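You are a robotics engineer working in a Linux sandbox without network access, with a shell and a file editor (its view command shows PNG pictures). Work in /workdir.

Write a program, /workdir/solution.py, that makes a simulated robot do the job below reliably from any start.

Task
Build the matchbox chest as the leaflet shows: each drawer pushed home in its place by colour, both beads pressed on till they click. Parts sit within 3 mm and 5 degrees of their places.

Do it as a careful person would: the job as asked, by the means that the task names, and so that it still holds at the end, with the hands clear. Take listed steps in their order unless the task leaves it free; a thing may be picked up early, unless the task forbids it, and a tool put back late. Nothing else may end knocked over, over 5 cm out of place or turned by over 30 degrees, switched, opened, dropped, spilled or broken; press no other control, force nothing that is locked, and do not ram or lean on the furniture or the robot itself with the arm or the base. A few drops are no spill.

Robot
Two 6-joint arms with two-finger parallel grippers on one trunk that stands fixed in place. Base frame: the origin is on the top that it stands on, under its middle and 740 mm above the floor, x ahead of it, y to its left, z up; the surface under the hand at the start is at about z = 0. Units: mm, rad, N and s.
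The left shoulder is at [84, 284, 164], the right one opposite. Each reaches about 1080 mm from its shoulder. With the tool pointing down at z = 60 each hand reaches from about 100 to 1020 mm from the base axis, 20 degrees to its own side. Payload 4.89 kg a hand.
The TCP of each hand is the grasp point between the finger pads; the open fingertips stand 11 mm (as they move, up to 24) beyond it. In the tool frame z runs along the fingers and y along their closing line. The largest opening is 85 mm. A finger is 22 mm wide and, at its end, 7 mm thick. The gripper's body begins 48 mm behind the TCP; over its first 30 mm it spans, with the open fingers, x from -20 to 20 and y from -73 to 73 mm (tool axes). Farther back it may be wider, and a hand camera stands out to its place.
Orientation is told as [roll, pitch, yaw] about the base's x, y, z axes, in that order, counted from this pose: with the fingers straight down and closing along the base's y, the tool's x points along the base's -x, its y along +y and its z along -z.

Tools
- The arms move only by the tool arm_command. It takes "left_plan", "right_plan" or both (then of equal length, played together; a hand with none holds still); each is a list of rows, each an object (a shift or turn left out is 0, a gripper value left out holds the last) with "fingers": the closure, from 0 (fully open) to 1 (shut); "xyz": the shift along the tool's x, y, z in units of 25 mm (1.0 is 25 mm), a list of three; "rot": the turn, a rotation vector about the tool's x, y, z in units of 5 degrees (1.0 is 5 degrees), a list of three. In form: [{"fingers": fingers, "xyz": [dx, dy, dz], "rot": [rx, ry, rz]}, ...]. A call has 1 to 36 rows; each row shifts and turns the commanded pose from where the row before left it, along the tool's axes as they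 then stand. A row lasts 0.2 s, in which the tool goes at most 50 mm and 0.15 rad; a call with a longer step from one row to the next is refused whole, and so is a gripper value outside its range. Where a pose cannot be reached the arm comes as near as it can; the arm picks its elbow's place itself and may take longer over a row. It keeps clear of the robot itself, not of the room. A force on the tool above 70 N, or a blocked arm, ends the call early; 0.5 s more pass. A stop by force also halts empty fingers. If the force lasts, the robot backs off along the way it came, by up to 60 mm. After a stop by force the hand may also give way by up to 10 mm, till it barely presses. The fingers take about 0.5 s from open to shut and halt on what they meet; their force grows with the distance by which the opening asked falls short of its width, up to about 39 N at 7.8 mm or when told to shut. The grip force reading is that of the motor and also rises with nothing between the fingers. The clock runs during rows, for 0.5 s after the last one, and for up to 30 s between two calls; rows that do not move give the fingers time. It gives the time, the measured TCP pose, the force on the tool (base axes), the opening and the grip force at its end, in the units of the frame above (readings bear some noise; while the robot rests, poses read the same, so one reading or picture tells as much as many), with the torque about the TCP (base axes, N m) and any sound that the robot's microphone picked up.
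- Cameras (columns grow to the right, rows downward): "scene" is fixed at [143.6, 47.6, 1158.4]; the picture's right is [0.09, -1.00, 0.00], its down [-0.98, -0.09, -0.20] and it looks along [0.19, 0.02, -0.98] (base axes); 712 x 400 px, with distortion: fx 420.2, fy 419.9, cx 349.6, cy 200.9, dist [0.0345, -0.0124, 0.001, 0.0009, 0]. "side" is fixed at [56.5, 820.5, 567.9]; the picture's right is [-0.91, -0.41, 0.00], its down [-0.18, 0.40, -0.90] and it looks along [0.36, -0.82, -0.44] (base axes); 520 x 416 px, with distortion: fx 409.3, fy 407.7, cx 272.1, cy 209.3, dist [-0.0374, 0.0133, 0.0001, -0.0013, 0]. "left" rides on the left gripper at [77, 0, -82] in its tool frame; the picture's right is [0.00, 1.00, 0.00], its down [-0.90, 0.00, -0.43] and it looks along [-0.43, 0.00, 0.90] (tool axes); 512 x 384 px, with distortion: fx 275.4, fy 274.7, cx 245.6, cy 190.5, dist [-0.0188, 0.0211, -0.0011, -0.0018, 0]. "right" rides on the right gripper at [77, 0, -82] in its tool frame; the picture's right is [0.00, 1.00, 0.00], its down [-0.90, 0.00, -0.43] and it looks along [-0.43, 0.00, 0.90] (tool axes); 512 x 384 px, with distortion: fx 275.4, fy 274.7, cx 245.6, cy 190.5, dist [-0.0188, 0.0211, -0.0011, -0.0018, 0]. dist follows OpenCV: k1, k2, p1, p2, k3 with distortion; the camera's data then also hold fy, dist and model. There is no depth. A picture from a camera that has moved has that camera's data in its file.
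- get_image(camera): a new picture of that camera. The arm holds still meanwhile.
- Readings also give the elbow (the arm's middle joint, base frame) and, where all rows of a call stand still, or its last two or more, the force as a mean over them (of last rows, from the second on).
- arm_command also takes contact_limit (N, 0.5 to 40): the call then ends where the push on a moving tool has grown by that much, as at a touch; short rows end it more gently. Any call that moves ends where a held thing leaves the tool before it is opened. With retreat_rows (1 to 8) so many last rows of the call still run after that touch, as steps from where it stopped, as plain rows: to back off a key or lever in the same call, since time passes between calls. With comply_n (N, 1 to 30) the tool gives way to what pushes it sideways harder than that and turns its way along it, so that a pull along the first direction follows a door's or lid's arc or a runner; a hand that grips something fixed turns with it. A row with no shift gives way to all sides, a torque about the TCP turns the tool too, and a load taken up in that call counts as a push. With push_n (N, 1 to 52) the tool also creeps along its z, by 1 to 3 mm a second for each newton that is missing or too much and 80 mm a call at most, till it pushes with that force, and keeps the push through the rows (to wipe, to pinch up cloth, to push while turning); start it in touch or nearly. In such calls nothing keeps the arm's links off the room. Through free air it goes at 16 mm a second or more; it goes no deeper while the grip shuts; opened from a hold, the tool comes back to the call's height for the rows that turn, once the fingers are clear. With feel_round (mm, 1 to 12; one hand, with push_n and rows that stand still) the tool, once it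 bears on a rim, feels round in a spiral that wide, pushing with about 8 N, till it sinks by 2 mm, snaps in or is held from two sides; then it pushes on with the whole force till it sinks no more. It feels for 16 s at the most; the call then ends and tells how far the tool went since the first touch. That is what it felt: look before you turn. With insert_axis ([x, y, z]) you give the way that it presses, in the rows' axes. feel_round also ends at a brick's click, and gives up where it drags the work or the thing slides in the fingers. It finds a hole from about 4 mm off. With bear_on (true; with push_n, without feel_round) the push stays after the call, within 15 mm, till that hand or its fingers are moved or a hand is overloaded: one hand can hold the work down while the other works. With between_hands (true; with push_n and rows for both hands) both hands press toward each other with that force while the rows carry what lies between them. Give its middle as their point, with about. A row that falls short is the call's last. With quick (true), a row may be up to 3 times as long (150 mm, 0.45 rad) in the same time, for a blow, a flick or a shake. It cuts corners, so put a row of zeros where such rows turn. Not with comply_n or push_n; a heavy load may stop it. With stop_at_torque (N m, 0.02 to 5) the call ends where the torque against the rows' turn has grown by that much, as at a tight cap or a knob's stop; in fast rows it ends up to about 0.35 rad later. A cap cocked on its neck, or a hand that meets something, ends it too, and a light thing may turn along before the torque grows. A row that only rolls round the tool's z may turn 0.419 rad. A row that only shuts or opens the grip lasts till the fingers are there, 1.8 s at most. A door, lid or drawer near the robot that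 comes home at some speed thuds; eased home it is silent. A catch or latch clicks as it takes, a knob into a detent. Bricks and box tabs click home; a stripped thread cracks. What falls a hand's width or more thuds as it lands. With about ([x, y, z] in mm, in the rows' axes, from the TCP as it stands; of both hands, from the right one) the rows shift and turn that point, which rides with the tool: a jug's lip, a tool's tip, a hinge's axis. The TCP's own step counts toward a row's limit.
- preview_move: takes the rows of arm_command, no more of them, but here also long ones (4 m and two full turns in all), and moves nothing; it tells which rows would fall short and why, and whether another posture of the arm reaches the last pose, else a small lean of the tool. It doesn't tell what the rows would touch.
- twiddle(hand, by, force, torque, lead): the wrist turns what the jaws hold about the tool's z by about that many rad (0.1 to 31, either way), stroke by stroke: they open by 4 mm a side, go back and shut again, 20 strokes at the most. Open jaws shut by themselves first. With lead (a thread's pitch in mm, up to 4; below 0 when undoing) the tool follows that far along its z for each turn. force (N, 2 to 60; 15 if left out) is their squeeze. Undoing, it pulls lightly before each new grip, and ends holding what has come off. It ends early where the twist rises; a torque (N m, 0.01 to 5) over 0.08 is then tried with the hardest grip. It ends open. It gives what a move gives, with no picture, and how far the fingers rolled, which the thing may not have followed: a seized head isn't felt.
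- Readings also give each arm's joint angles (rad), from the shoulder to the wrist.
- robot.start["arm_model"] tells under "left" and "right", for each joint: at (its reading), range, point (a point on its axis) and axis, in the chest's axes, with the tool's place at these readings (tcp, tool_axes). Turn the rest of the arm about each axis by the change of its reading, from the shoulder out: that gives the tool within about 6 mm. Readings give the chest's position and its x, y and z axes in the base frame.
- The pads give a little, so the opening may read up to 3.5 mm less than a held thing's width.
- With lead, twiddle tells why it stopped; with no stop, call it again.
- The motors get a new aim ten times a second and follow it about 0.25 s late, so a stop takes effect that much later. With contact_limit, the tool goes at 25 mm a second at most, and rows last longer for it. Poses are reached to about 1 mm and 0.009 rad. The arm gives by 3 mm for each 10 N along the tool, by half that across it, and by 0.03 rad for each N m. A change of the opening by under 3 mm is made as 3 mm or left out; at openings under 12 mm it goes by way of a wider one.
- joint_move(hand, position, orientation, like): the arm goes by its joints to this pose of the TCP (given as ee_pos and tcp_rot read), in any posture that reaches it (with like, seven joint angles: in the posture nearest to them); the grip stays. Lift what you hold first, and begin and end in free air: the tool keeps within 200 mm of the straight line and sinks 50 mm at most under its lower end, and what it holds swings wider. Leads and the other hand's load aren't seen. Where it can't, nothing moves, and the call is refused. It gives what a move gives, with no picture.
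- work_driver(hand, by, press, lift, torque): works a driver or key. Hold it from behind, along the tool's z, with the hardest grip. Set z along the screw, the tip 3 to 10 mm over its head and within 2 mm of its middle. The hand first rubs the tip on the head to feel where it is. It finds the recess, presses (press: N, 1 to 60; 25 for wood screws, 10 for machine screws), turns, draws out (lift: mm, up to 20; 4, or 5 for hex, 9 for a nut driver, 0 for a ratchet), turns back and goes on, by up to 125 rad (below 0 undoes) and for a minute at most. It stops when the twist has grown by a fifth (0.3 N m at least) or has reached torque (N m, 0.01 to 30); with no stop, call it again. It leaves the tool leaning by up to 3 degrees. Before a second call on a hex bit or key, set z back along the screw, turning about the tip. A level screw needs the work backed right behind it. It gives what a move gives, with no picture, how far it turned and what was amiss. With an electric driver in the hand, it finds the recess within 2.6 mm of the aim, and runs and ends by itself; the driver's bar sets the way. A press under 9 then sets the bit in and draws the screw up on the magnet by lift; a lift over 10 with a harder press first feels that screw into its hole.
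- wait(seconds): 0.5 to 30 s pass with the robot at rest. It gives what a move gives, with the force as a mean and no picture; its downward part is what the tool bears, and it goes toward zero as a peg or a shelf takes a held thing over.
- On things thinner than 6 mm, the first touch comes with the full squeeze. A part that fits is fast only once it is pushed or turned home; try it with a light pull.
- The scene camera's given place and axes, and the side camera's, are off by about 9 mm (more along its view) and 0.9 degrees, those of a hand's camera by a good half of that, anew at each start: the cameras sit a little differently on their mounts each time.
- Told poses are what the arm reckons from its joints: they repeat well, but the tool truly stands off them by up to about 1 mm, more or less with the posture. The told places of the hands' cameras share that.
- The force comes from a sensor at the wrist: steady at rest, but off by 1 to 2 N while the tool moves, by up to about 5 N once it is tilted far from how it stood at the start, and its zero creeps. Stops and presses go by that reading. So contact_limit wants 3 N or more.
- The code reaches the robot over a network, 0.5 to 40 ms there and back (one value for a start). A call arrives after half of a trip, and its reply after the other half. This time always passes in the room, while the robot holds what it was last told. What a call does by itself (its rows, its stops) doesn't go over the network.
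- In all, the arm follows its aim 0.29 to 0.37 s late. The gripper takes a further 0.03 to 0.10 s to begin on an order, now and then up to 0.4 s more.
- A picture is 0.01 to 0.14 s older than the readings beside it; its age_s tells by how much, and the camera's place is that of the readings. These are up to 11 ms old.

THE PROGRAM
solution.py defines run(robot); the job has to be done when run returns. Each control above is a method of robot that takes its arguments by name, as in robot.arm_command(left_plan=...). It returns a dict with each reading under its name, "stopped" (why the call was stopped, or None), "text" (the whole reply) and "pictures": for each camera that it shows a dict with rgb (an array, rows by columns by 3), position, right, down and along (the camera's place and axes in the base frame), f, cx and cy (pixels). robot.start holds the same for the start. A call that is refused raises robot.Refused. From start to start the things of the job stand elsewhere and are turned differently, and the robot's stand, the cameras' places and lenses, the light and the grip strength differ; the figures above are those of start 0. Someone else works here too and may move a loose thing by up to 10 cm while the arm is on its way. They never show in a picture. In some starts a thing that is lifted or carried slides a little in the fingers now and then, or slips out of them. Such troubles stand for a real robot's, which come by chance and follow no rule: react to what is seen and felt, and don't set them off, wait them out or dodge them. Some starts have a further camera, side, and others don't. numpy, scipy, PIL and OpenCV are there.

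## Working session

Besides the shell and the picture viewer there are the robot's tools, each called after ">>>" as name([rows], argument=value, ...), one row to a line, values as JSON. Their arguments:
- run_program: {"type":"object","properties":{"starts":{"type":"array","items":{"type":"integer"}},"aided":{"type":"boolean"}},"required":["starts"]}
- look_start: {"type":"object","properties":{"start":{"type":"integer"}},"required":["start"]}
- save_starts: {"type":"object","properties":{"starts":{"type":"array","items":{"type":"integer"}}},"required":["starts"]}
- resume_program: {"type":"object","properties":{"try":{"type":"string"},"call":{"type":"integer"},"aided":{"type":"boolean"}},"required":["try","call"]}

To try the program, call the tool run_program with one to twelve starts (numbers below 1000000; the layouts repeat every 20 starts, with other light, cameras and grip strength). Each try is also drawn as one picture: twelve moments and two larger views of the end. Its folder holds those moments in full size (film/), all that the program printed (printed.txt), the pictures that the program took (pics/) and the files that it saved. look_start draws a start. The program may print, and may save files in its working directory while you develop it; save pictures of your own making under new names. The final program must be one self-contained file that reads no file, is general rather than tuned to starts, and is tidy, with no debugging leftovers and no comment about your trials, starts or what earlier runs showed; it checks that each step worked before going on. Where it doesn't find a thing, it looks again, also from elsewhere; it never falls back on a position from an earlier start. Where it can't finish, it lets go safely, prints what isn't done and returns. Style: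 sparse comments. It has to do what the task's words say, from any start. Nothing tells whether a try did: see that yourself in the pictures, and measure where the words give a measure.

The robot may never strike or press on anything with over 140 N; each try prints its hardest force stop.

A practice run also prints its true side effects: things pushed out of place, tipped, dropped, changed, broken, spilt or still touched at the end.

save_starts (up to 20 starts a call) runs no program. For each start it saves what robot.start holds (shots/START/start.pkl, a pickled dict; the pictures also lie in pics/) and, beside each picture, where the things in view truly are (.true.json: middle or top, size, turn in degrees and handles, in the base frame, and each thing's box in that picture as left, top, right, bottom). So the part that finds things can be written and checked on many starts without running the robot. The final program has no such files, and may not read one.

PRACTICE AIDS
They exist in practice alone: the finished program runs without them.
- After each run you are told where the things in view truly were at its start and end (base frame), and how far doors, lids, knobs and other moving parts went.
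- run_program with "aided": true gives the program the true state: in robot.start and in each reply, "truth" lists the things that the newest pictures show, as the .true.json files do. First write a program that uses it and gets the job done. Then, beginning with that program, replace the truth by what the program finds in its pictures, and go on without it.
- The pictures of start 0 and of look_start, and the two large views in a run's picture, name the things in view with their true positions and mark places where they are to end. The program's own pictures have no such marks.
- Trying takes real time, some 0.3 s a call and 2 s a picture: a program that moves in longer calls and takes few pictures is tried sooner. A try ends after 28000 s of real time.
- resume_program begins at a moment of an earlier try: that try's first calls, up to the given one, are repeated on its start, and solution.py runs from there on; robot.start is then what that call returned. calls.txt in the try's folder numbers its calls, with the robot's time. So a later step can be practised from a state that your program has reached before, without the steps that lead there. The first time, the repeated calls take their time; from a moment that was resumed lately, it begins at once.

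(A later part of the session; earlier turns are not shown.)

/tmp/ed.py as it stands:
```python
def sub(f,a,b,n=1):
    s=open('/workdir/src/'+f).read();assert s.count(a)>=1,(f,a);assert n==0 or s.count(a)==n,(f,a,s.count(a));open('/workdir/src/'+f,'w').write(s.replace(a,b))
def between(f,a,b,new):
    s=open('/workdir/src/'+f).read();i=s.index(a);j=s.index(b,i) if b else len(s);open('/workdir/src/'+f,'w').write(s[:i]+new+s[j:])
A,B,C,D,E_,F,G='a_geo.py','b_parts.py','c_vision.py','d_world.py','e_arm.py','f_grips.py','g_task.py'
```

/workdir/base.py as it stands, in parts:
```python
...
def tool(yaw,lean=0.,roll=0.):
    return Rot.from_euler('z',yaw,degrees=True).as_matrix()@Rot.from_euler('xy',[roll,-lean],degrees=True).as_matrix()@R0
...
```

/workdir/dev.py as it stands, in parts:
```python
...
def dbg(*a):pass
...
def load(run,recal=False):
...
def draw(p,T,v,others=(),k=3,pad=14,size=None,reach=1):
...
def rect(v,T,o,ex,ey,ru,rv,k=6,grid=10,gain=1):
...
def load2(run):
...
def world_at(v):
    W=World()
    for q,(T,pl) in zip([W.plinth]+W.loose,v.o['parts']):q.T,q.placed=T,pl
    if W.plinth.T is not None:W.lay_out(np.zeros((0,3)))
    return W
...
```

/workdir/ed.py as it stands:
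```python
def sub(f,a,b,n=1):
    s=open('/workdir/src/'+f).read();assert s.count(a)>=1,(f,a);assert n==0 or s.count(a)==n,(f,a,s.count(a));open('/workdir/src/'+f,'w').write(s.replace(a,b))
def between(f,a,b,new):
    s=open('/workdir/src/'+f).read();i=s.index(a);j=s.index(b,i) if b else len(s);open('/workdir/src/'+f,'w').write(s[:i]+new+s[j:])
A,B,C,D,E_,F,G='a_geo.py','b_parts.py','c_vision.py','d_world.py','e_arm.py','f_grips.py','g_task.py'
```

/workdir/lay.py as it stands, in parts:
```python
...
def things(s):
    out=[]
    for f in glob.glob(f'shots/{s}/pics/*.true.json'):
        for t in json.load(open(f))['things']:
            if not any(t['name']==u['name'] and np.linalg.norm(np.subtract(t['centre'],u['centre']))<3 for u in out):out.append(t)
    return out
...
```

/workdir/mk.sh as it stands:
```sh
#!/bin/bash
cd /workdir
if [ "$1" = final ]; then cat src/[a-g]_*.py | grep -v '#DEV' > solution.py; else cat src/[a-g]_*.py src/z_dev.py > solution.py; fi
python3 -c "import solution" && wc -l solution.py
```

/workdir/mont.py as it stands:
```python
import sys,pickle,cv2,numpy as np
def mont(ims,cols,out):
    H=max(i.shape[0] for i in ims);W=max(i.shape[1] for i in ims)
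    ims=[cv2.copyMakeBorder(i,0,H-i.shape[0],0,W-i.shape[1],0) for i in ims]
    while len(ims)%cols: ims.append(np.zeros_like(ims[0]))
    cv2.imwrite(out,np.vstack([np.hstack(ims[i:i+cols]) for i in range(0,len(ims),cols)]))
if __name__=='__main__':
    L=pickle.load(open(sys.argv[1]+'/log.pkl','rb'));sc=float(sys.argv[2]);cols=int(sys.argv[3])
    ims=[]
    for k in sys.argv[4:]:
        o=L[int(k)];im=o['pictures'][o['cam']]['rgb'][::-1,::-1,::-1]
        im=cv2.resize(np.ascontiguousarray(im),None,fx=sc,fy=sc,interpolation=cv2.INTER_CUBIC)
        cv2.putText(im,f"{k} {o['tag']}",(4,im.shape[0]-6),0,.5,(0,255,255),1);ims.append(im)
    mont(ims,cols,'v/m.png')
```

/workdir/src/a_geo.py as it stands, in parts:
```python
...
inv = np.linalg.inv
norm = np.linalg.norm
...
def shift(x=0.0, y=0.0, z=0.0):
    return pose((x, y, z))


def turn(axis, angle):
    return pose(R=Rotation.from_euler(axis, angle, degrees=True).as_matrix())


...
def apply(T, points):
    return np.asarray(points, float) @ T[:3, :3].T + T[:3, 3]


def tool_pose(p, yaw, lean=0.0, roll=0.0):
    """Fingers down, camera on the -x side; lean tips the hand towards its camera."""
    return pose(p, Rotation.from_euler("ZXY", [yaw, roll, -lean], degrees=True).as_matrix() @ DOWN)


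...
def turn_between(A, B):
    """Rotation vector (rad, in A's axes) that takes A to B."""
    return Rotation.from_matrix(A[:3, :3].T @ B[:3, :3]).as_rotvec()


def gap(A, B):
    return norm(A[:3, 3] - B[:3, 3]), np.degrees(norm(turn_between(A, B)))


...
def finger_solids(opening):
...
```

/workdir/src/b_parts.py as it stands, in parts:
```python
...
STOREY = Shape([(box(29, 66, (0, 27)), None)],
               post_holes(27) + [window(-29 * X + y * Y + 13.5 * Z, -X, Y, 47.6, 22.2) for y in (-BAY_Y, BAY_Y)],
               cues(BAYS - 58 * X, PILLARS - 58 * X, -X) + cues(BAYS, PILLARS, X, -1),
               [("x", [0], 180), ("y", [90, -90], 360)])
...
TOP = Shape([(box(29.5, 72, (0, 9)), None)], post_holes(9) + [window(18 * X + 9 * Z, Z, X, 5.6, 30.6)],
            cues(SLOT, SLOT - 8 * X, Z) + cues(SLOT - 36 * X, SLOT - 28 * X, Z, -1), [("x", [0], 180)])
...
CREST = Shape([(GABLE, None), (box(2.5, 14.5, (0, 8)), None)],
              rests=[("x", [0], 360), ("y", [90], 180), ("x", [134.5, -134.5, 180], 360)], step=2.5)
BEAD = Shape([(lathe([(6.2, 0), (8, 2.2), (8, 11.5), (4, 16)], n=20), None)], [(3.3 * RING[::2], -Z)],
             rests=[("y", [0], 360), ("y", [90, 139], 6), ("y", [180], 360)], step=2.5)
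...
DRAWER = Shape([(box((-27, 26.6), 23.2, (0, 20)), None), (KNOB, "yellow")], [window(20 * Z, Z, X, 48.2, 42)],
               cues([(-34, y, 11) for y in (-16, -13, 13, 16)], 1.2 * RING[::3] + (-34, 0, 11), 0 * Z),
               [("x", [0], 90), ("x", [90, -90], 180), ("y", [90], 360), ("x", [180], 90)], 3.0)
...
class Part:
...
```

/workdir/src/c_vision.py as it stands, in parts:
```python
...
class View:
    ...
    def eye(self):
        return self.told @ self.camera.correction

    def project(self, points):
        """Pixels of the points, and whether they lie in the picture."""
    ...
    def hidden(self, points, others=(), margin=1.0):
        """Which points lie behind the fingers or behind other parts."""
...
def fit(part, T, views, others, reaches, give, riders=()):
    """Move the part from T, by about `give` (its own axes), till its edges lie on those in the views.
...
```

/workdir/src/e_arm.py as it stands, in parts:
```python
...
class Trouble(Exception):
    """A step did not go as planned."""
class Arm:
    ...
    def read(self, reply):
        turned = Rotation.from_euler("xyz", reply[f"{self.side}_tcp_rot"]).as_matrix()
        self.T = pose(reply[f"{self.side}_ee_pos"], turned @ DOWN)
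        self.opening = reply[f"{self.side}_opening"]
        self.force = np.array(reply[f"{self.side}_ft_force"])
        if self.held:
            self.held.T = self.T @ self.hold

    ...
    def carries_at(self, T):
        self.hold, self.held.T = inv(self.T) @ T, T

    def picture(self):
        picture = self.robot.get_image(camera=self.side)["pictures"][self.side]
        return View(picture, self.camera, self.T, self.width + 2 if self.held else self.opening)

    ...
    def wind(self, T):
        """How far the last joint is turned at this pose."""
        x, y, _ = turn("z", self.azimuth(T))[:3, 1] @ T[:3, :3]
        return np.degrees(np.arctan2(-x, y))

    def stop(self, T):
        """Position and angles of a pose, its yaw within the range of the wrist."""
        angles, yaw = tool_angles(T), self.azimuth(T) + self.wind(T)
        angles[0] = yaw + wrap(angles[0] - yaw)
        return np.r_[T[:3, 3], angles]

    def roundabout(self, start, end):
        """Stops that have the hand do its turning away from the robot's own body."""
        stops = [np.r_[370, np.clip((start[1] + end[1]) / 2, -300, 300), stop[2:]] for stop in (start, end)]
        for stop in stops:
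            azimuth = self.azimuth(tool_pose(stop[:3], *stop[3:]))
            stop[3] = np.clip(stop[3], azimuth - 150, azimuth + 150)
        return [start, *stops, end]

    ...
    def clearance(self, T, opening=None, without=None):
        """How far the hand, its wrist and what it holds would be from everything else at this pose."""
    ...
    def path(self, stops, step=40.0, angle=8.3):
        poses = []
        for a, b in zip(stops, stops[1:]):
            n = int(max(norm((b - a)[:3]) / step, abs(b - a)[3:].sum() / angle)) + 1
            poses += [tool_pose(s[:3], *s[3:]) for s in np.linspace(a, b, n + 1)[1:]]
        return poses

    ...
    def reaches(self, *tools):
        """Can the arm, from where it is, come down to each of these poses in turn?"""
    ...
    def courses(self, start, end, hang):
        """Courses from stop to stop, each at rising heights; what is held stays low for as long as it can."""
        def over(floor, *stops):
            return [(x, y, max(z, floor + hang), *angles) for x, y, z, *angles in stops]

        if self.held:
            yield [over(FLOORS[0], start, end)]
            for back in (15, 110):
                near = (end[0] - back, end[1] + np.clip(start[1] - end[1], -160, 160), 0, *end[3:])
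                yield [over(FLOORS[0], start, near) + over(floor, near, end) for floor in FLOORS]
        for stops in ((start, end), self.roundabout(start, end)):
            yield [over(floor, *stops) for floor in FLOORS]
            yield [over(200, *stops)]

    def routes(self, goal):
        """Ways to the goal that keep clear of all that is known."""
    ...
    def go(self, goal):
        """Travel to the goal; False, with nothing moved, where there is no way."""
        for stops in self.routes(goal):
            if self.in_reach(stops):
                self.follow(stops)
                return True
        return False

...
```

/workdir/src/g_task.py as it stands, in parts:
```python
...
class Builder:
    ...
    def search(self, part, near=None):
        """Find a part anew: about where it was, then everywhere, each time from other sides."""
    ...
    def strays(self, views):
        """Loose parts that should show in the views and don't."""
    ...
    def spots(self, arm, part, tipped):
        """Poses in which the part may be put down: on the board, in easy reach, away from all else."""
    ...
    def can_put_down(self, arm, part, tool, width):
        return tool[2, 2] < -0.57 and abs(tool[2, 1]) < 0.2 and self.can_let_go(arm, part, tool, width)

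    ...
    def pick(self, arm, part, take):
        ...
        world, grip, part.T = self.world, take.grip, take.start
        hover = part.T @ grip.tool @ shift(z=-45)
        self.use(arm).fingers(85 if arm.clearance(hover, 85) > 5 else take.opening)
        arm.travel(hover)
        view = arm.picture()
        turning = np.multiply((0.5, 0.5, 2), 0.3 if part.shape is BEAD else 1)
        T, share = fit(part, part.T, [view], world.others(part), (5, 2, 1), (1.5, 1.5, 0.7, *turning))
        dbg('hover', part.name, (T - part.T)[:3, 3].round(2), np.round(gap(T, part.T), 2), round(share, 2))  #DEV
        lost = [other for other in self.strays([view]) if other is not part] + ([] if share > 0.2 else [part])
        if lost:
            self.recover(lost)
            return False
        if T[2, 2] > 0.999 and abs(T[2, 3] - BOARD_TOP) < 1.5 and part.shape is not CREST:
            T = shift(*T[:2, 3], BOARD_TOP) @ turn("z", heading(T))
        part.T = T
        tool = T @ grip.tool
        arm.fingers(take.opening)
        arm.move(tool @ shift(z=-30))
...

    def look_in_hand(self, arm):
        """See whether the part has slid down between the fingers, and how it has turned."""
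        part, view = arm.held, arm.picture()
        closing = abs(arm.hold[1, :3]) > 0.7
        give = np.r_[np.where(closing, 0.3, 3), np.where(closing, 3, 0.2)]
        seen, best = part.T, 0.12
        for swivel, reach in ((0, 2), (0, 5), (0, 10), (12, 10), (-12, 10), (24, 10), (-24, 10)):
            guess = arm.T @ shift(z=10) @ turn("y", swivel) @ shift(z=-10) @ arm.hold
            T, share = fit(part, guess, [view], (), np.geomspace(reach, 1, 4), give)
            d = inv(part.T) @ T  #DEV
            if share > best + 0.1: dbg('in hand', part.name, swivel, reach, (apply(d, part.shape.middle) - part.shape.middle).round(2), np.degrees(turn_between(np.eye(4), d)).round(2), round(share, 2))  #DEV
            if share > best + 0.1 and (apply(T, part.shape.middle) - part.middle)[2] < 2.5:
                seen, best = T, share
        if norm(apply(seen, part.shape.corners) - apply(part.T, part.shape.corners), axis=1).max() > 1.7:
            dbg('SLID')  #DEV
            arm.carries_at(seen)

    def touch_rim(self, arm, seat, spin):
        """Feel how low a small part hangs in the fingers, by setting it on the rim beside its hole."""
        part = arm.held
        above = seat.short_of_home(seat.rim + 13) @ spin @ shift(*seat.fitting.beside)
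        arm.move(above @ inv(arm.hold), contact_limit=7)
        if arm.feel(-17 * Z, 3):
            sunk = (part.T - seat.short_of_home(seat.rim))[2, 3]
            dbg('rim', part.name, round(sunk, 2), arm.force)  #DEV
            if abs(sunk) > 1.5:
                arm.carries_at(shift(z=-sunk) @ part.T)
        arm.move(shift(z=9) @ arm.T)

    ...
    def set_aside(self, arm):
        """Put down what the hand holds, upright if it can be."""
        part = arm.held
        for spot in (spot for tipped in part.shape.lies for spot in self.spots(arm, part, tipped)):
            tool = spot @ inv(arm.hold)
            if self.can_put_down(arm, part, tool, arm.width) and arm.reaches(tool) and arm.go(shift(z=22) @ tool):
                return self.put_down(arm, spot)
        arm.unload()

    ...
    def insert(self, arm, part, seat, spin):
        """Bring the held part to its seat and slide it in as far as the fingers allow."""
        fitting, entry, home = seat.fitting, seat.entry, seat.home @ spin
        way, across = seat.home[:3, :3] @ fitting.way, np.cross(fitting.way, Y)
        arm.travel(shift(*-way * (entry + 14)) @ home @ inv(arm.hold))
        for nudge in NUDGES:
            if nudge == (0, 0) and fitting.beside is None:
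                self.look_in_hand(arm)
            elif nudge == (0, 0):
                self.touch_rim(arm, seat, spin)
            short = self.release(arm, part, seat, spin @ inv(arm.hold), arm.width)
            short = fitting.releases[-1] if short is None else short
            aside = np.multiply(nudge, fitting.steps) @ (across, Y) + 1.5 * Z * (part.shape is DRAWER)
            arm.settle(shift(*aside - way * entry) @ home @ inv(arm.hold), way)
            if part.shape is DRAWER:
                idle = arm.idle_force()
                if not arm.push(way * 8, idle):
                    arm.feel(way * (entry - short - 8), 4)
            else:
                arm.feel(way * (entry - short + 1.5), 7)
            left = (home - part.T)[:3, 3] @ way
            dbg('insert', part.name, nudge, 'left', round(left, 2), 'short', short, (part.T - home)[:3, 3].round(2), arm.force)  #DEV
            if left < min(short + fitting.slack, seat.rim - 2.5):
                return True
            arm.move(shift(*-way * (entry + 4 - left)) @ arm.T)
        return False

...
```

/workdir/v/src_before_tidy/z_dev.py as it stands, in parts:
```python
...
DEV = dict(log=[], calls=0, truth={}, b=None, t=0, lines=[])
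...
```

View /workdir/v/m.png

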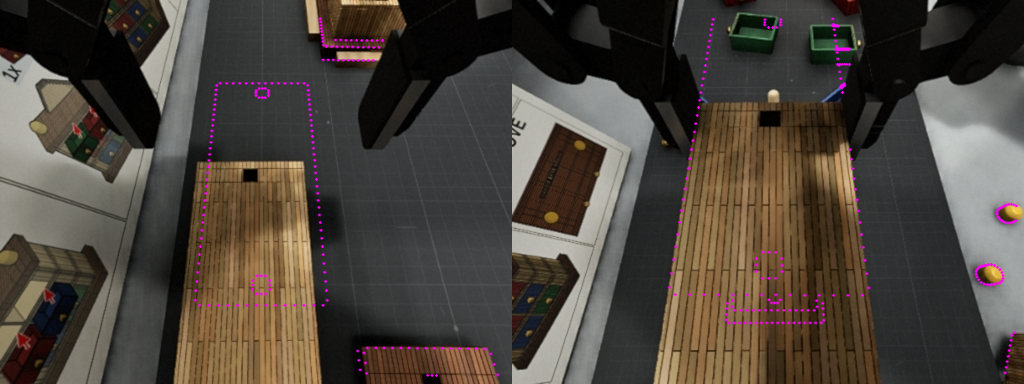

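```bash
cd /workdir && cut -c1-140 runs/023_start28/dbg.txt | awk '/===== 5 /,/===== 6 /' | grep -v "support\|best\|settle\|bore\|down\|chest" | awk '/reach/{n++; if(n%6!=1) next} {print}' | head -44; echo; cut -c1-140 runs/023_start36/dbg.txt | awk '/===== 7 /,/===== 8 /' | grep -v "support\|best\|settle\|bore\|reach" | head -44 | cut -d']' -f2-
```

```text
[345 471s p78] ===== 5 right bead
[358 495s p81] reach right [ 198. -141.   75.   90.   20.    0.] (row 8: the arm would meet the robot's body; short by 1.0 mm and 0.157
[361 502s p82] examined bead [ 198.4 -148.7    8.4] y-90 t0 0.78 4
[363 502s p82] plan right cost 0.0 30 [30. -0.  0.] [-0. -0.  0.]
[375 514s p86] hover bead [-0.01  0.23 -0.14] [0.27 0.  ] 0.84
[380 521s p86] grab bead 16 15.8
[381 523s p86] DROP bead [ 197.8 -148.5   43.3] y-60 t0 11.5
[381 523s p86] TROUBLE the bead slipped out of the fingers
[395 543s p90] found again bead [ 149.  -252.7    8.6] y-90 t0
[401 543s p90] reach right [ 157. -253.   76.  360.   20.    0.] (row 6: joint 6 at its end (1 is at the shoulder); short by 7.0 mm and
[418 570s p93] reach right [ 141. -248.   76.  120.   20.   -4.] (row 10: the arm can't take that pose from this posture; short by 2.0 
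[424 570s p93] reach right [ 141. -248.   76. -240.   20.   -4.] (row 12: joint 6 at its end (1 is at the shoulder); short by 3.0 mm an
[430 570s p93] reach right [ 170. -240.   72. -270.   16.   18.] (row 11: joint 6 at its end (1 is at the shoulder); short by 34.0 mm a
[436 570s p93] reach right [ 123. -258.  120. -240.    3.  -13.] (row 9: the arm would meet the robot's body; short by 3.0 mm and 0.332
[442 570s p93] reach right [ 175. -258.  120.   60.    3.   13.] (row 21: the arm would meet the robot's body; short by 39.0 mm and 0.0
[448 570s p93] reach right [ 191. -275.  113.   30.   -6.   21.] (row 8: the arm would meet the robot's body; short by 3.0 mm and 0.175
[454 570s p93] reach right [ 191. -275.  113. -330.   -6.   21.] (row 14: joint 6 at its end (1 is at the shoulder); short by 16.0 mm a
[454 570s p93] examined bead [ 148.4 -252.5    7.9] y48 t90 0.65 3
[462 587s p93] reach left [ 143. -248.   26. -222.  -15.    0.] (row 25: the arm would meet the other arm; short by 50.0 mm and 0.105 
[468 587s p93] reach right [ 146. -250.   25.  138.  -30.    0.] (row 22: the arm would meet the robot's body; short by 17.0 mm and 0.0
[472 587s p93] staging bead right [138. -45.   0.] [ -0. -45.   0.] [356. 100.  20.] 0.0
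[476 612s p94] hover bead [-0.24 -0.23 -0.64] [0.72 0.  ] 0.74
[480 618s p94] grab bead 16 15.5
[483 619s p94] TROUBLE the right arm finds no way to [374. 100.  60.]
[488 625s p94] reach right [ 156. -252.   75.  360.   20.    0.] (row 8: joint 6 at its end (1 is at the shoulder); short by 2.0 mm and
[504 650s p97] reach right [ 140. -248.   75. -240.   20.   -4.] (row 5: joint 6 at its end (1 is at the shoulder); short by 2.0 mm and
[510 650s p97] reach right [ 169. -240.   71.   90.   16.   18.] (row 23: the arm would meet the robot's body; short by 48.0 mm and 0.0
[516 650s p97] reach right [ 123. -258.  119.  120.    3.  -13.] (row 13: the arm would meet the robot's body; short by 2.0 mm and 0.31
[522 650s p97] reach right [ 174. -258.  119.   60.    3.   13.] (row 8: the arm would meet the robot's body; short by 2.0 mm and 0.227
[528 650s p97] reach right [ 174. -258.  119. -300.    3.   13.] (row 11: joint 6 at its end (1 is at the shoulder); short by 11.0 mm a
[534 650s p97] reach right [ 191. -274.  112. -330.   -6.   21.] (row 6: joint 6 at its end (1 is at the shoulder); short by 3.0 mm and
[537 650s p97] examined bead [ 149.  -253.5    8.1] y48 t90 0.64 3
[540 650s p97] reach right [ 148. -252.   25.  -42.   -0.    0.] (row 15: the arm would meet the robot's body; short by 21.0 mm and 0.0
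[548 667s p97] reach right [ 147. -251.   26.  138.  -30.   -0.] (row 22: the arm would meet the robot's body; short by 15.0 mm and 0.0
[552 667s p97] staging bead right [138. -45.  -0.] [ -0. -45.   0.] [356. 100.  20.] 0.0
[556 694s p98] hover bead [-0.01 -0.18 -0.54] [0.57 0.  ] 0.87
[560 700s p98] grab bead 16 15.5
[563 702s p98] TROUBLE the right arm finds no way to [374. 100.  60.]
[568 707s p98] reach right [ 158. -253.   75.  360.   20.    0.] (row 8: joint 6 at its end (1 is at the shoulder); short by 2.0 mm and
[584 732s p101] reach right [ 142. -248.   75. -240.   20.   -4.] (row 5: joint 6 at its end (1 is at the shoulder); short by 2.0 mm and
[590 732s p101] reach right [ 171. -240.   71.   90.   16.   18.] (row 23: the arm would meet the robot's body; short by 46.0 mm and 0.0
[596 732s p101] reach right [ 150. -251.  122.   90.    6.    0.] (row 18: the arm would meet the robot's body; short by 11.0 mm and 0.0
[602 732s p101] reach right [ 124. -258.  119.  120.    3.  -13.] (row 12: the arm would meet the robot's body; short by 2.0 mm and 0.22
[608 732s p101] reach right [ 124. -258.  119. -240.    3.  -13.] (row 14: joint 6 at its end (1 is at the shoulder); short by 8.0 mm an

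 ===== 7 blue drawer of storey 1
 examined blue drawer [ 313.9 -269.9   22.1] y-90 t0 0.85 2
 plan right cost 2.0 60.4 [ 0. -0.  0.] [-0. -0.  0.]
 chest [ 389.19 -119.08   11.7 ] -0.22 0.57
 hover blue drawer [ 0.1   0.07 -0.39] [0.41 0.12] 0.81
 down [-0.55  0.23  0.46] [ 0.4 -0.2 -0.3]
 grab blue drawer 46.4 46.4
 in hand blue drawer 0 2 [0.6  0.17 0.07] [-0.02  2.91  0.01] 0.59
 SLID
 insert blue drawer (0, 0) left 52.68 short 28 [-52.68   0.25   1.39] [-1.2 -0.6 -0.9]
 insert blue drawer (1, 0) left 52.88 short 28 [-52.88   0.25   3.09] [-1.2 -0.4 -1. ]
 insert blue drawer (-1, 0) left 52.38 short 28 [-52.38   0.25   0.39] [-0.9  0.4 -0.6]
 insert blue drawer (0, 1) left 52.88 short 28 [-52.88   0.81   1.49] [-0.6 -0.6 -0.4]
 insert blue drawer (0, -1) left 52.25 short 28 [-52.25  -0.58   1.41] [-0.2 -0.6 -0.5]
 in hand blue drawer 0 2 [-0.31  0.28  1.89] [-0.02 -2.96  0.01] 0.54
 SLID
 insert blue drawer (0, 0) left 53.08 short 30 [-53.08   0.48   1.67] [-0.5  0.5 -0.1]
 insert blue drawer (1, 1) left 53.09 short 30 [-53.08   1.43   2.47] [-1.4 -0.2 -0.4]
 push [ 8. -0.  0.] [-0.1 -0.3 -1.9]
 insert blue drawer (-1, -1) left 38.88 short 30 [-38.88  -0.62  -0.33] [ 2.5  0.  -1.1]
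 insert blue drawer (1, -1) left 52.77 short 30 [-52.77  -0.94   2.44] [ 0.4  0.3 -0.1]
 push [ 8. -0.  0.] [-0.7  0.7 -1.7]
 insert blue drawer (-1, 1) left 35.44 short 30 [-35.44   0.86  -0.18] [1.3 0.2 0.5]
 in hand blue drawer 0 2 [-0.42 -0.13 -0.26] [-0.01  0.39 -0.01] 0.51
 insert blue drawer (0, 0) left 52.6 short 30 [-52.6   -0.32   1.52] [-0.5 -0.4 -0.2]
 insert blue drawer (2, 0) left 52.6 short 30 [-5.26e+01 -2.00e-02  3.92e+00] [-0.4 -0.3  0.3]
 push [ 8. -0.  0.] [-1.1  0.6 -1.5]
 insert blue drawer (-2, 0) left 50.15 short 30 [-50.15   0.18  -1.02] [-0.6  0.7 -1.5]
 insert blue drawer (0, 2) left 53.99 short 30 [-53.98   2.33   1.57] [-0.7  0.3 -0.4]
 insert blue drawer (0, -2) left 53.78 short 30 [-53.78  -1.42   1.07] [-0.9  0.2 -0.5]
 TROUBLE the blue drawer doesn't go in
 in hand blue drawer 0 2 [-0.92 -0.04  0.2 ] [ 0.01 -2.1  -0.03] 0.44
 SLID
 examined blue drawer [ 452.3 -295.5   22.1] y94 t0 0.87 2
 plan right cost 9.5 60.4 [  4. -15.   0.] [180. -15.   0.]
 chest [ 389.64 -120.23   11.17] -0.0 0.83
 hover blue drawer [-0.1   0.46 -0.23] [0.53 0.14] 0.91
 down [ 0.72 -0.6   0.3 ] [0.6 0.3 1.3]
 grab blue drawer 46.4 45.9
 in hand blue drawer 0 2 [ 0.23 -0.3  -0.25] [0.01 0.91 0.04] 0.81
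 push [ 8. -0.  0.] [0.  0.1 0.3]
 insert blue drawer (0, 0) left 29.7 short 30 [-29.7    0.03   0.67] [-0.4 -0.5 -1.5]
 push [17.6 -0.   0. ] [-0.7 -0.2  0. ]
 push [ 9.9 -0.   0. ] [-0.2 -0.3 -0.2]
```

```bash
cd /workdir && grep -a "^\[48[0-4] " runs/023_start28/dbg.txt | cut -c1-160; grep -a "in hand blue" runs/023_start36/dbg.txt | head -4 | cut -c1-30; cat > t31.py <<'E'
from dev import *
V,c=load2('023_start36')
ids=[i for i,v in enumerate(V) if v.o['held'] is not None and v.o['held'] in range(4,10)][:4]
print(ids)
ims=[]
for i in ids:
    v=V[i];W=world_at(v);p=W.loose[v.o['held']]
    ims.append(draw(p,p.T,v,(),size=500,pad=30))
mont(ims,2,'v/m.png')
E
python3 t31.py
```

```text
[480 618s p94] grab bead 16 15.5
[482 619s p94] reach right [374. 100.  60. 360. -45.   0.] (row 5: the arm would meet the robot's body; short by 18.0 mm and 0.15
[483 619s p94] reach right [374. 100.  60. 360. -45.   0.] (row 8: joint 6 at its end (1 is at the shoulder); short by 29.0 mm an
[483 619s p94] TROUBLE the right arm finds no way to [374. 100.  60.]
[491 645s p110] in hand blue d
[523 684s p111] in hand blue d
[559 730s p112] in hand blue d
[593 771s p113] in hand blue d
[109, 110, 111, 112]
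```

View /workdir/v/m.png

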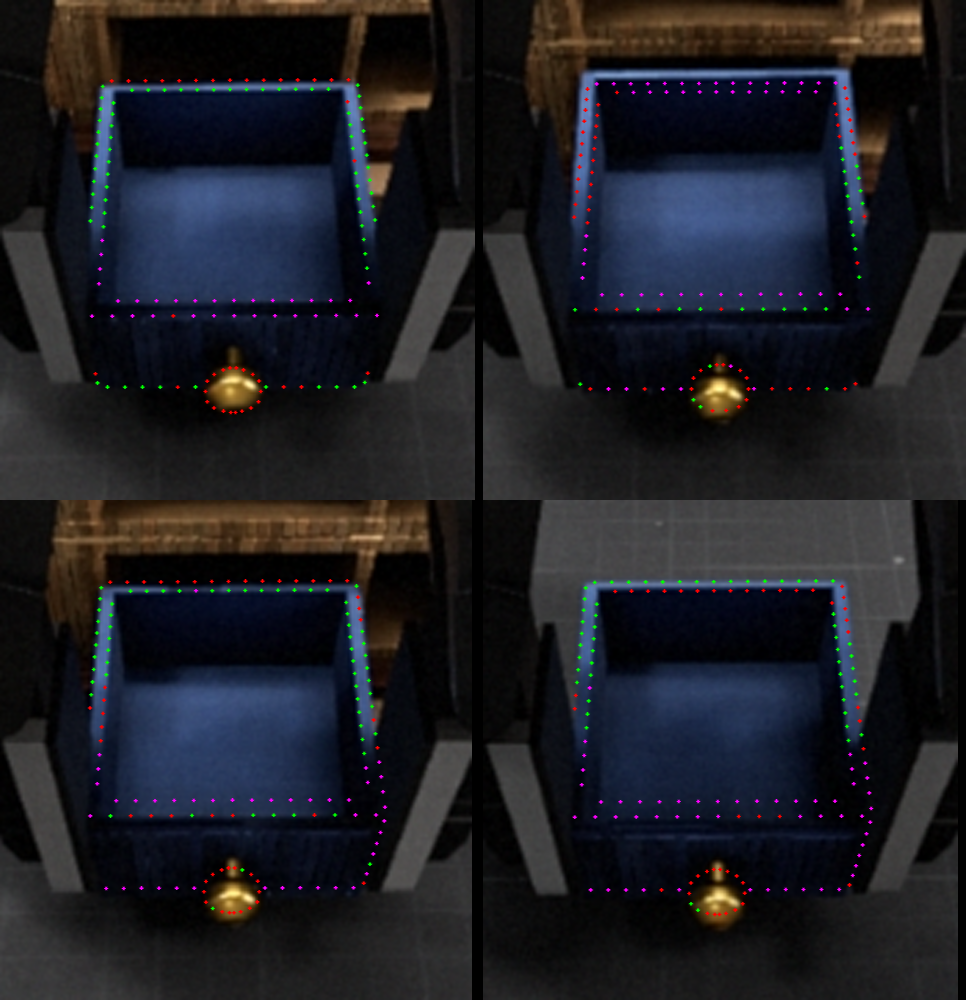

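```bash
cd /workdir && cat > t32.py <<'E'
from dev import *
import re
def collect():
    out=[]
    for d in sorted(glob.glob('/workdir/runs/02[23]_*')):
        V,c=load2(d);L=open(d+'/dbg.txt').read().split('\n');fresh=False
        for k,l in enumerate(L):
            if ' plan ' in l:fresh=True;cost=l.split('cost')[1].split()[0]
            if ' staging ' in l:fresh=False
            m=re.match(r'\[\d+ \d+s p(\d+)\] in hand (\w+ drawer)',l)
            if m and fresh:
                fresh=False;v=V[int(m[1])-1];ins=[];slid=False
                for l2 in L[k+1:]:
                    if 'SLID' in l2 and not ins:slid=True
                    m2=re.search(r'insert \w+ drawer \((.*?)\) left (\S+) short (\S+) \[(.*?)\]',l2)
                    if m2:ins.append((float(m2[4].split()[2]),float(m2[2])<40))
                    if ' verify' in l2 or 'TROUBLE' in l2:break
                p=world_at(v).loose[v.o['held']];v.signals={};v.fingers=None
                out.append(dict(run=d[-11:],v=v,T=p.T,colour=p.colour,ins=ins,slid=slid,cost=cost))
    pickle.dump(out,open('v/inhand.pkl','wb'))
if not os.path.exists('v/inhand.pkl'):collect()
S=pickle.load(open('v/inhand.pkl','rb'))
def look(part,view,tool):
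    hold=inv(tool)@part.T
    closing = abs(hold[1, :3]) > 0.7
    give = np.r_[np.where(closing, 0.3, 3), np.where(closing, 3, 0.2)]
    nominal=fit(part,part.T,[view],(),(1,1),[.4]*3+[.1]*3)[1]
    seen, best = part.T, 0.12
    for swivel, reach in ((0, 2), (0, 5), (0, 10), (12, 10), (-12, 10), (24, 10), (-24, 10)):
        guess = tool @ shift(z=10) @ turn("y", swivel) @ shift(z=-10) @ hold
        T, share = fit(part, guess, [view], (), np.geomspace(reach, 1, 4), give)
        if share > best + 0.1 and (apply(T, part.shape.middle) - part.middle)[2] < 2.5:
            seen, best = T, share
    return nominal,best,seen
if __name__=='__main__':
  rows=[]
  for s in S:
    v=s['v'];v.fingers=finger_solids(48);p=Part('d',DRAWER,s['colour'],s['T'])
    n,b,T=look(p,v,v.tool);d=inv(p.T)@T
    rear=apply(d,(26,0,10))-(26,0,10);m=norm(apply(d,DRAWER.corners)-DRAWER.corners,axis=1).max()
    if m>1.4 or len(s['ins'])>1:rows.append((b-n,f"{s['run']} c{s['cost']} gain {b-n:.2f} max {m:.1f} rear {rear[2]:.1f} pitch {np.degrees(turn_between(np.eye(4),d))[1]:.1f} {'SLID' if s['slid'] else ''} "+' '.join(f"{z:.1f}{'+' if ok else 'x'}" for z,ok in s['ins'][:5])))
  print(len(S))
  for g,r in sorted(rows):print(r)
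E
OMP_NUM_THREADS=1 python3 t32.py
```

```text
115
022_start23 c0.0 gain -0.00 max 1.0 rear 0.9 pitch 0.1  0.3x 2.1+
022_start24 c2.0 gain 0.01 max 1.9 rear 0.5 pitch -2.1  1.6+
022_start25 c0.0 gain 0.01 max 1.2 rear -0.2 pitch -0.4  1.6x 2.0+
023_start35 c0.0 gain 0.02 max 1.6 rear -1.0 pitch -0.3  1.3+
023_start35 c0.0 gain 0.02 max 1.4 rear -0.9 pitch -0.4  1.2+
023_start36 c0.0 gain 0.04 max 1.5 rear -0.4 pitch -0.2  0.9+
023_start37 c2.0 gain 0.04 max 0.6 rear -0.6 pitch 0.9  0.5x 2.0+
022_start24 c0.0 gain 0.04 max 0.9 rear -0.6 pitch 0.5  0.9x 2.4+
023_start36 c2.0 gain 0.05 max 2.1 rear -1.3 pitch 2.9 SLID 1.4x 3.1x 0.4x 1.5x 1.4x
023_start38 c2.0 gain 0.05 max 2.1 rear -1.5 pitch 2.6 SLID 1.3x 2.5x 0.2x 1.4x 1.6x
022_start24 c2.0 gain 0.06 max 1.8 rear -1.8 pitch 2.1  2.1x 2.1+
022_start25 c0.0 gain 0.08 max 2.3 rear 1.3 pitch -0.4 SLID 0.9+
023_start28 c0.0 gain 0.22 max 2.5 rear -2.0 pitch 1.8 SLID 0.7+
022_start22 c0.0 gain 0.27 max 2.4 rear -2.2 pitch 2.2  0.8x 2.2x -0.2x 0.9x 1.6x
022_start22 c2.0 gain 0.28 max 4.1 rear -3.9 pitch 4.2 SLID 0.8+
023_start39 c0.0 gain 0.31 max 2.3 rear -2.2 pitch 3.0 SLID 1.4x 2.2+
022_start24 c0.0 gain 0.37 max 3.8 rear -3.5 pitch 3.6 SLID 1.8+
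023_start30 c0.0 gain 0.40 max 4.5 rear -4.4 pitch 4.2 SLID 1.4x 2.1+
023_start38 c1.0 gain 0.44 max 3.8 rear -3.7 pitch 3.6 SLID 1.3+
022_start24 c0.0 gain 0.48 max 4.8 rear -4.7 pitch 4.1 SLID 1.3+
022_start29 c0.0 gain 0.49 max 10.9 rear 9.8 pitch -16.7 SLID 1.7+
022_start25 c0.0 gain 0.52 max 8.6 rear -8.3 pitch 3.9 SLID 1.4x 3.4x -0.3+
```

```bash
cd /workdir && cat > e2.py <<'E'
from ed import *
between(G,'    def look_in_hand','    def touch_rim','''    def look_in_hand(self, arm):
        """See whether the part has slid down between the fingers or turned; False if it isn't made out there."""
        part, view = arm.held, arm.picture()
        closing = abs(arm.hold[1, :3]) > 0.7
        give = np.r_[np.where(closing, 0.3, 3), np.where(closing, 3, 0.2)]
        seen, best = part.T, fit(part, part.T, [view], (), (1, 1), (0.4, 0.4, 0.4, 0.1, 0.1, 0.1))[1]
        dbg('in hand nominal', part.name, round(best, 2))  #DEV
        for swivel, reach in ((0, 2), (0, 5), (0, 10), (12, 10), (-12, 10), (24, 10), (-24, 10)):
            guess = arm.T @ shift(z=10) @ turn("y", swivel) @ shift(z=-10) @ arm.hold
            T, share = fit(part, guess, [view], (), np.geomspace(reach, 1, 4), give)
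            if share > best + 0.13 and (apply(T, part.shape.middle) - part.middle)[2] < 2.5:
                d = inv(part.T) @ T  #DEV
                dbg('in hand SLID', part.name, swivel, reach, (apply(d, part.shape.middle) - part.shape.middle).round(2), np.degrees(turn_between(np.eye(4), d)).round(2), round(share, 2))  #DEV
                seen, best = T, share
        arm.carries_at(seen)
        return best > 0.75 * PLAIN[part.shape]

''')
sub(G,'''            if nudge == (0, 0) and fitting.beside is None:
                self.look_in_hand(arm)
            elif nudge == (0, 0):
                self.touch_rim(arm, seat, spin)
''','''            if nudge == (0, 0):
                if fitting.beside is not None:
                    self.touch_rim(arm, seat, spin)
                elif not self.look_in_hand(arm):
                    raise Trouble(f"the {part.name} doesn't sit in the fingers as it should")
''')
sub(G,'''        lost = [other for other in self.strays([view]) if other is not part] + ([] if share > 0.2 else [part])
''','''        there = share > PLAIN[part.shape] and gap(T, part.T)[0] < 4
        lost = [other for other in self.strays([view]) if other is not part] + ([] if there else [part])
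''')
sub(G,'''LENS = ''','''PLAIN = {STOREY: 0.6, TOP: 0.6, DRAWER: 0.35, BEAD: 0.35, CREST: 0.2}  # least share of the edges that show close by
LENS = ''')
E
python3 e2.py; ./mk.sh; cat > t33.py <<'E'
from dev import *
V,c=load2('023_start28');v=V[93];W=world_at(v)
class R:
    start=dict(right_tcp_rot=[0,0,0],right_ee_pos=[300,-300,200],right_opening=15.5,right_ft_force=[0,0,0])
a=Arm(R,'right',W);T=shift(z=35)@v.tool@shift(z=45);a.T=a.aim=T
b=min(W.beads,key=lambda p:norm(p.middle-T[:3,3]));b.T=shift(z=35)@b.T;a.held=b;a.hold=inv(T)@b.T
goal=tool_pose((374,100,60),0,-45)
print(a.stop(T).round(),a.stop(goal).round(),a.clearance(T),a.clearance(goal),a.wind(T))
for r in a.routes(goal):print(r.round().tolist())
for z in(0,20,40,80,120,160):print(z,round(a.clearance(shift(z=z)@T),1),round(a.clearance(T@shift(z=-z)),1))
E
python3 t33.py
```

```text
1814 solution.py
[ 141. -247.   60.  138.  -45.    0.] [374. 100.  60.   0. -45.   0.] 25.23446857758927 -128.91455110975835 56.331332243098274
0 25.2 25.2
20 25.2 15.8
40 25.2 6.4
80 25.2 -5.7
120 25.2 -6.0
160 25.2 -4.3
```

```bash
cd /workdir && sed -i 's/^class R:/W.leaflet=pickle.load(open("runs\/023_start28\/checks.pkl","rb"))[5]["leaflet"]\nclass R:/' t33.py && sed -i 's/goal=tool_pose((374,100,60),0,-45)/goal=tool_pose((374,100,60),0,-45);print(W.leaflet)/' t33.py && python3 t33.py | head -14; grep -a "^\[\(48[0-6]\|56[0-6]\) " runs/023_start28/dbg.txt | cut -c1-130;  awk '/review/,0' runs/023_start28/dbg.txt | grep -a "staging\|plan\|examined" | cut -c1-130
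```

```text
[ 8.66609525e-01  1.27802776e-02 -4.98823210e-01 -4.68930219e+02]
[ 141. -247.   60.  138.  -45.    0.] [374. 100.  60.   0. -45.   0.] 25.23446857758927 23.906070745389787 56.331332243098274
[[141.0, -247.0, 145.0, 138.0, -45.0, 0.0], [374.0, 100.0, 145.0, 360.0, -45.0, 0.0], [374.0, 100.0, 60.0, 360.0, -45.0, 0.0]]
[[141.0, -247.0, 225.0, 138.0, -45.0, 0.0], [374.0, 100.0, 225.0, 360.0, -45.0, 0.0], [374.0, 100.0, 60.0, 360.0, -45.0, 0.0]]
0 25.2 25.2
20 25.2 15.8
40 25.2 6.4
80 25.2 -5.7
120 25.2 -6.0
160 25.2 -4.3
[480 618s p94] grab bead 16 15.5
[482 619s p94] reach right [374. 100.  60. 360. -45.   0.] (row 5: the arm would meet the robot's body; short by 18.0 mm and 0.15
[483 619s p94] reach right [374. 100.  60. 360. -45.   0.] (row 8: joint 6 at its end (1 is at the shoulder); short by 29.0 mm an
[483 619s p94] TROUBLE the right arm finds no way to [374. 100.  60.]
[560 700s p98] grab bead 16 15.5
[562 702s p98] reach right [374. 100.  60. 360. -45.   0.] (row 5: the arm would meet the robot's body; short by 18.0 mm and 0.15
[563 702s p98] reach right [374. 100.  60. 360. -45.   0.] (row 8: joint 6 at its end (1 is at the shoulder); short by 29.0 mm an
[563 702s p98] TROUBLE the right arm finds no way to [374. 100.  60.]
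[1325 1546s p176] examined bead [ 150.1 -252.2    8. ] y48 t90 0.66 3
[1343 1565s p176] staging bead right [138. -45.  -0.] [-30. -45.   0.] [ 267. -196.   20.] 0.0
[1371 1636s p181] examined bead [ 274.2 -199.3   20.1] y-132 t90 0.58 4
[1379 1636s p181] plan right cost 8.2 30 [-42. -15.   0.] [ 0. 75. -0.]
```

```bash
cd /workdir && cat >> t33.py <<'E'
print('----')
B_=Builder.__new__(Builder);B_.world=W;R.start.update({k.replace('right','left'):x for k,x in R.start.items()});B_.left,B_.right=B_.arms=[Arm(R,'left',W),a]
print(b.T.round(2))
for tipped in BEAD.lies:
    sp=B_.spots(a,b,tipped)
    print(len(sp),sp[0][:3,3].round(),[(round((s@inv(a.hold))[2,2],2),round((s@inv(a.hold))[2,1],2)) for s in sp[:1]],sum(B_.can_put_down(a,b,s@inv(a.hold),16) for s in sp))
E
python3 t33.py | awk '/----/,0'; grep -a "^\[\(48[0-9]\) " runs/023_start28/dbg.txt | cut -c1-100; sed -n 481,490p runs/023_start28/calls.txt | cut -c1-160
```

```text
----
[[   0.     -0.67   -0.74  154.39]
 [  -0.     -0.74    0.67 -257.89]
 [  -1.      0.     -0.     42.86]
 [   0.      0.      0.      1.  ]]
30 [364. 100.  12.] [(np.float64(-0.71), np.float64(-0.0))] 0
30 [356. 100.  20.] [(np.float64(-0.71), np.float64(-0.0))] 0
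30 [359. 100.  27.] [(np.float64(0.07), np.float64(0.0))] 0
30 [364. 100.  28.] [(np.float64(0.71), np.float64(0.0))] 0
[480 618s p94] grab bead 16 15.5
[482 619s p94] reach right [374. 100.  60. 360. -45.   0.] (row 5: the arm would meet the robot's bo
[483 619s p94] reach right [374. 100.  60. 360. -45.   0.] (row 8: joint 6 at its end (1 is at the s
[483 619s p94] TROUBLE the right arm finds no way to [374. 100.  60.]
[487 625s p94] reach right [ 156. -252.   75.  360.   20.    0.] (row 3: the arm would meet the robo
[488 625s p94] reach right [ 156. -252.   75.  360.   20.    0.] (row 8: joint 6 at its end (1 is at
481 619.4 s arm_command
482 619.6 s preview_move
483 619.7 s preview_move
484 622.6 s arm_command
485 623.9 s arm_command
486 625.3 s arm_command
487 625.5 s preview_move
488 625.6 s preview_move
489 625.7 s preview_move
490 631.0 s arm_command
```

```bash
cd /workdir && cat > e3.py <<'E'
from ed import *
sub(G,'''            tool = spot @ inv(arm.hold)
            if self.can_put_down(arm, part, tool, arm.width) and arm.reaches(tool) and arm.go(shift(z=22) @ tool):
''','''            tool = shift(z=2) @ spot @ inv(arm.hold)
            if self.can_put_down(arm, part, tool, arm.width) and arm.reaches(tool) and arm.go(shift(z=20) @ tool):
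''')
sub(E_,'''        for stops in ((start, end), self.roundabout(start, end)):
''','''        round_ = self.roundabout(start, end)
        upright = [start, *((*stop[:4], 0, 0) for stop in round_[1:3]), end]
        for stops in ((start, end), round_, upright):
'''.replace('round_','around'))
E
python3 e3.py; ./mk.sh; python3 t33.py | head -8 | cut -c1-250
```

```text
1816 solution.py
[ 8.66609525e-01  1.27802776e-02 -4.98823210e-01 -4.68930219e+02]
[ 141. -247.   60.  138.  -45.    0.] [374. 100.  60.   0. -45.   0.] 25.23446857758927 23.906070745389787 56.331332243098274
[[141.0, -247.0, 165.0, 138.0, -45.0, 0.0], [370.0, -73.0, 165.0, 138.0, 0.0, 0.0], [370.0, -73.0, 165.0, 0.0, 0.0, 0.0], [374.0, 100.0, 165.0, 0.0, -45.0, 0.0], [374.0, 100.0, 60.0, 0.0, -45.0, 0.0]]
[[141.0, -247.0, 225.0, 138.0, -45.0, 0.0], [370.0, -73.0, 225.0, 138.0, 0.0, 0.0], [370.0, -73.0, 225.0, 0.0, 0.0, 0.0], [374.0, 100.0, 225.0, 0.0, -45.0, 0.0], [374.0, 100.0, 60.0, 0.0, -45.0, 0.0]]
[[141.0, -247.0, 145.0, 138.0, -45.0, 0.0], [374.0, 100.0, 145.0, 360.0, -45.0, 0.0], [374.0, 100.0, 60.0, 360.0, -45.0, 0.0]]
[[141.0, -247.0, 225.0, 138.0, -45.0, 0.0], [374.0, 100.0, 225.0, 360.0, -45.0, 0.0], [374.0, 100.0, 60.0, 360.0, -45.0, 0.0]]
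[[141.0, -247.0, 190.0, 138.0, -45.0, 0.0], [370.0, -73.0, 190.0, 138.0, 0.0, 0.0], [370.0, -73.0, 190.0, 173.0, 0.0, 0.0], [374.0, 100.0, 190.0, 360.0, -45.0, 0.0], [374.0, 100.0, 60.0, 360.0, -45.0, 0.0]]
[[141.0, -247.0, 225.0, 138.0, -45.0, 0.0], [370.0, -73.0, 225.0, 138.0, 0.0, 0.0], [370.0, -73.0, 225.0, 173.0, 0.0, 0.0], [374.0, 100.0, 225.0, 360.0, -45.0, 0.0], [374.0, 100.0, 60.0, 360.0, -45.0, 0.0]]
```

```bash
cd /workdir && cat > t34.py <<'E'
from dev import *
import json
ims=[]
for s in range(20):
    f=glob.glob(f'shots/{s}/pics/*scene.png')[0];tr=json.load(open(f.replace('.png','.true.json')))
    tr=tr if isinstance(tr,list) else tr.get('things',tr)
    t=[t for t in tr if 'leaflet' in t['name'] and 'chest' in t['name']]
    c=np.array(t[0]['centre'] if 'centre' in t[0] else t[0]['middle'],float)
    run=[d for d in sorted(glob.glob('/workdir/runs/02[23]_*')+glob.glob('/workdir/runs/020_*'),reverse=True) if int(d.split('start')[1])%20==s][0]
    V,_=load2(run);n=pickle.load(open(run+'/checks.pkl','rb'))[0]['leaflet'][:3]
    ex=np.cross(n,Z);ex/=norm(ex);ey=np.cross(n,ex);ey*=-np.sign(ey[2])
    P=c+np.array([a*ex+b*ey for a in(85,170) for b in (30,115)])
    ok=[v for v in V if v.project(P)[1].all() and not v.hidden(P).any() and v.o['held'] is None]
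    v=max(ok,key=lambda v:cv2.contourArea(v.project(P[[0,1,3,2]])[0].astype(np.float32)))
    im=rect(v,np.eye(4),c,ex,ey,(60,185),(20,130),k=2,grid=1000);cv2.putText(im,str(s),(3,14),0,.5,(0,0,255),2);ims.append(im)
mont(ims,5,'v/m.png')
E
OMP_NUM_THREADS=1 python3 t34.py
```

```text
(no output)
```

View /workdir/v/m.png

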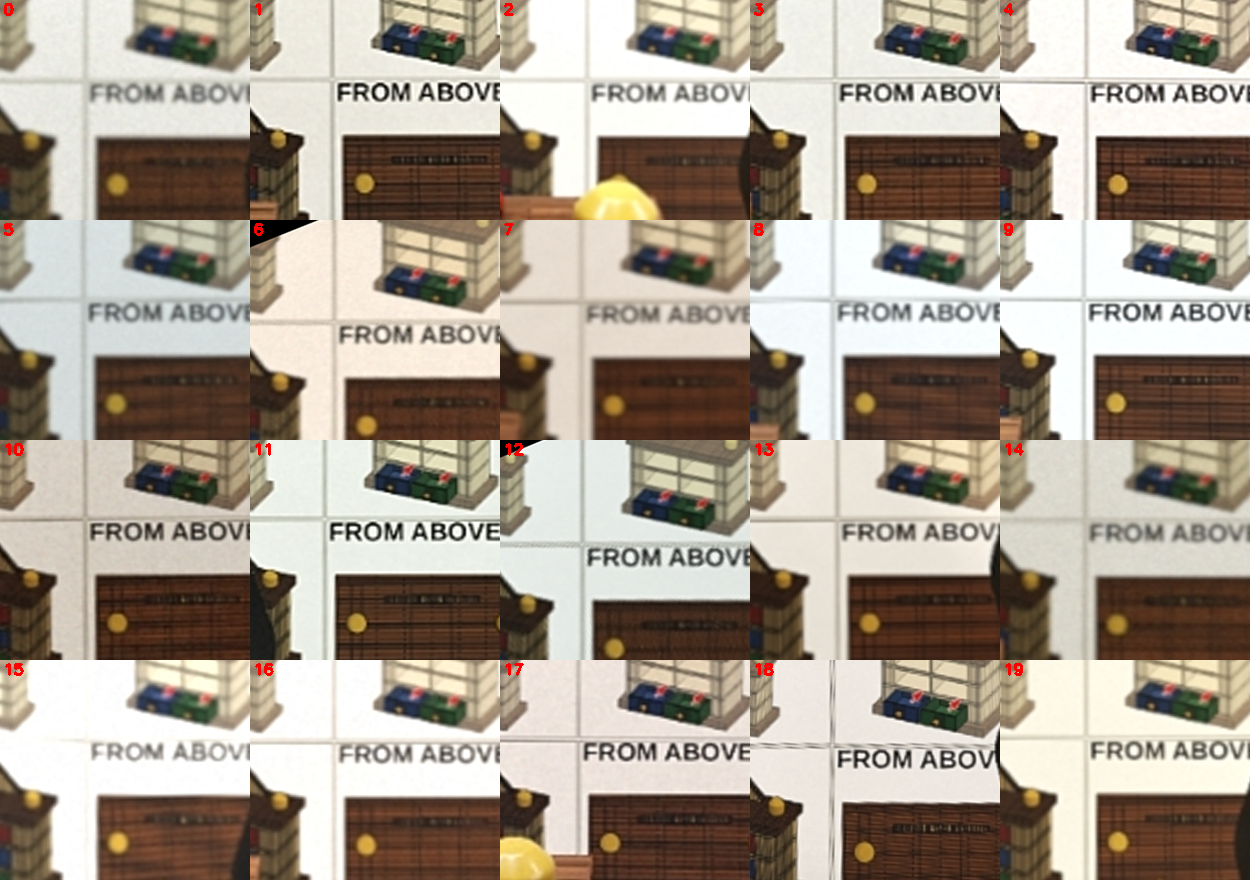

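```bash
cd /workdir && sed -i 's/for a in(85,170) for b in (30,115)/for a in(-190,90) for b in (65,140)/; s/(60,185),(20,130),k=2/(-205,105),(55,150),k=1.3/; s/mont(ims,5/mont(ims,3/; s/and not v.hidden(P).any() /and v.hidden(P).sum()<2 /' t34.py && OMP_NUM_THREADS=1 python3 t34.py
```

```text
(no output)
```

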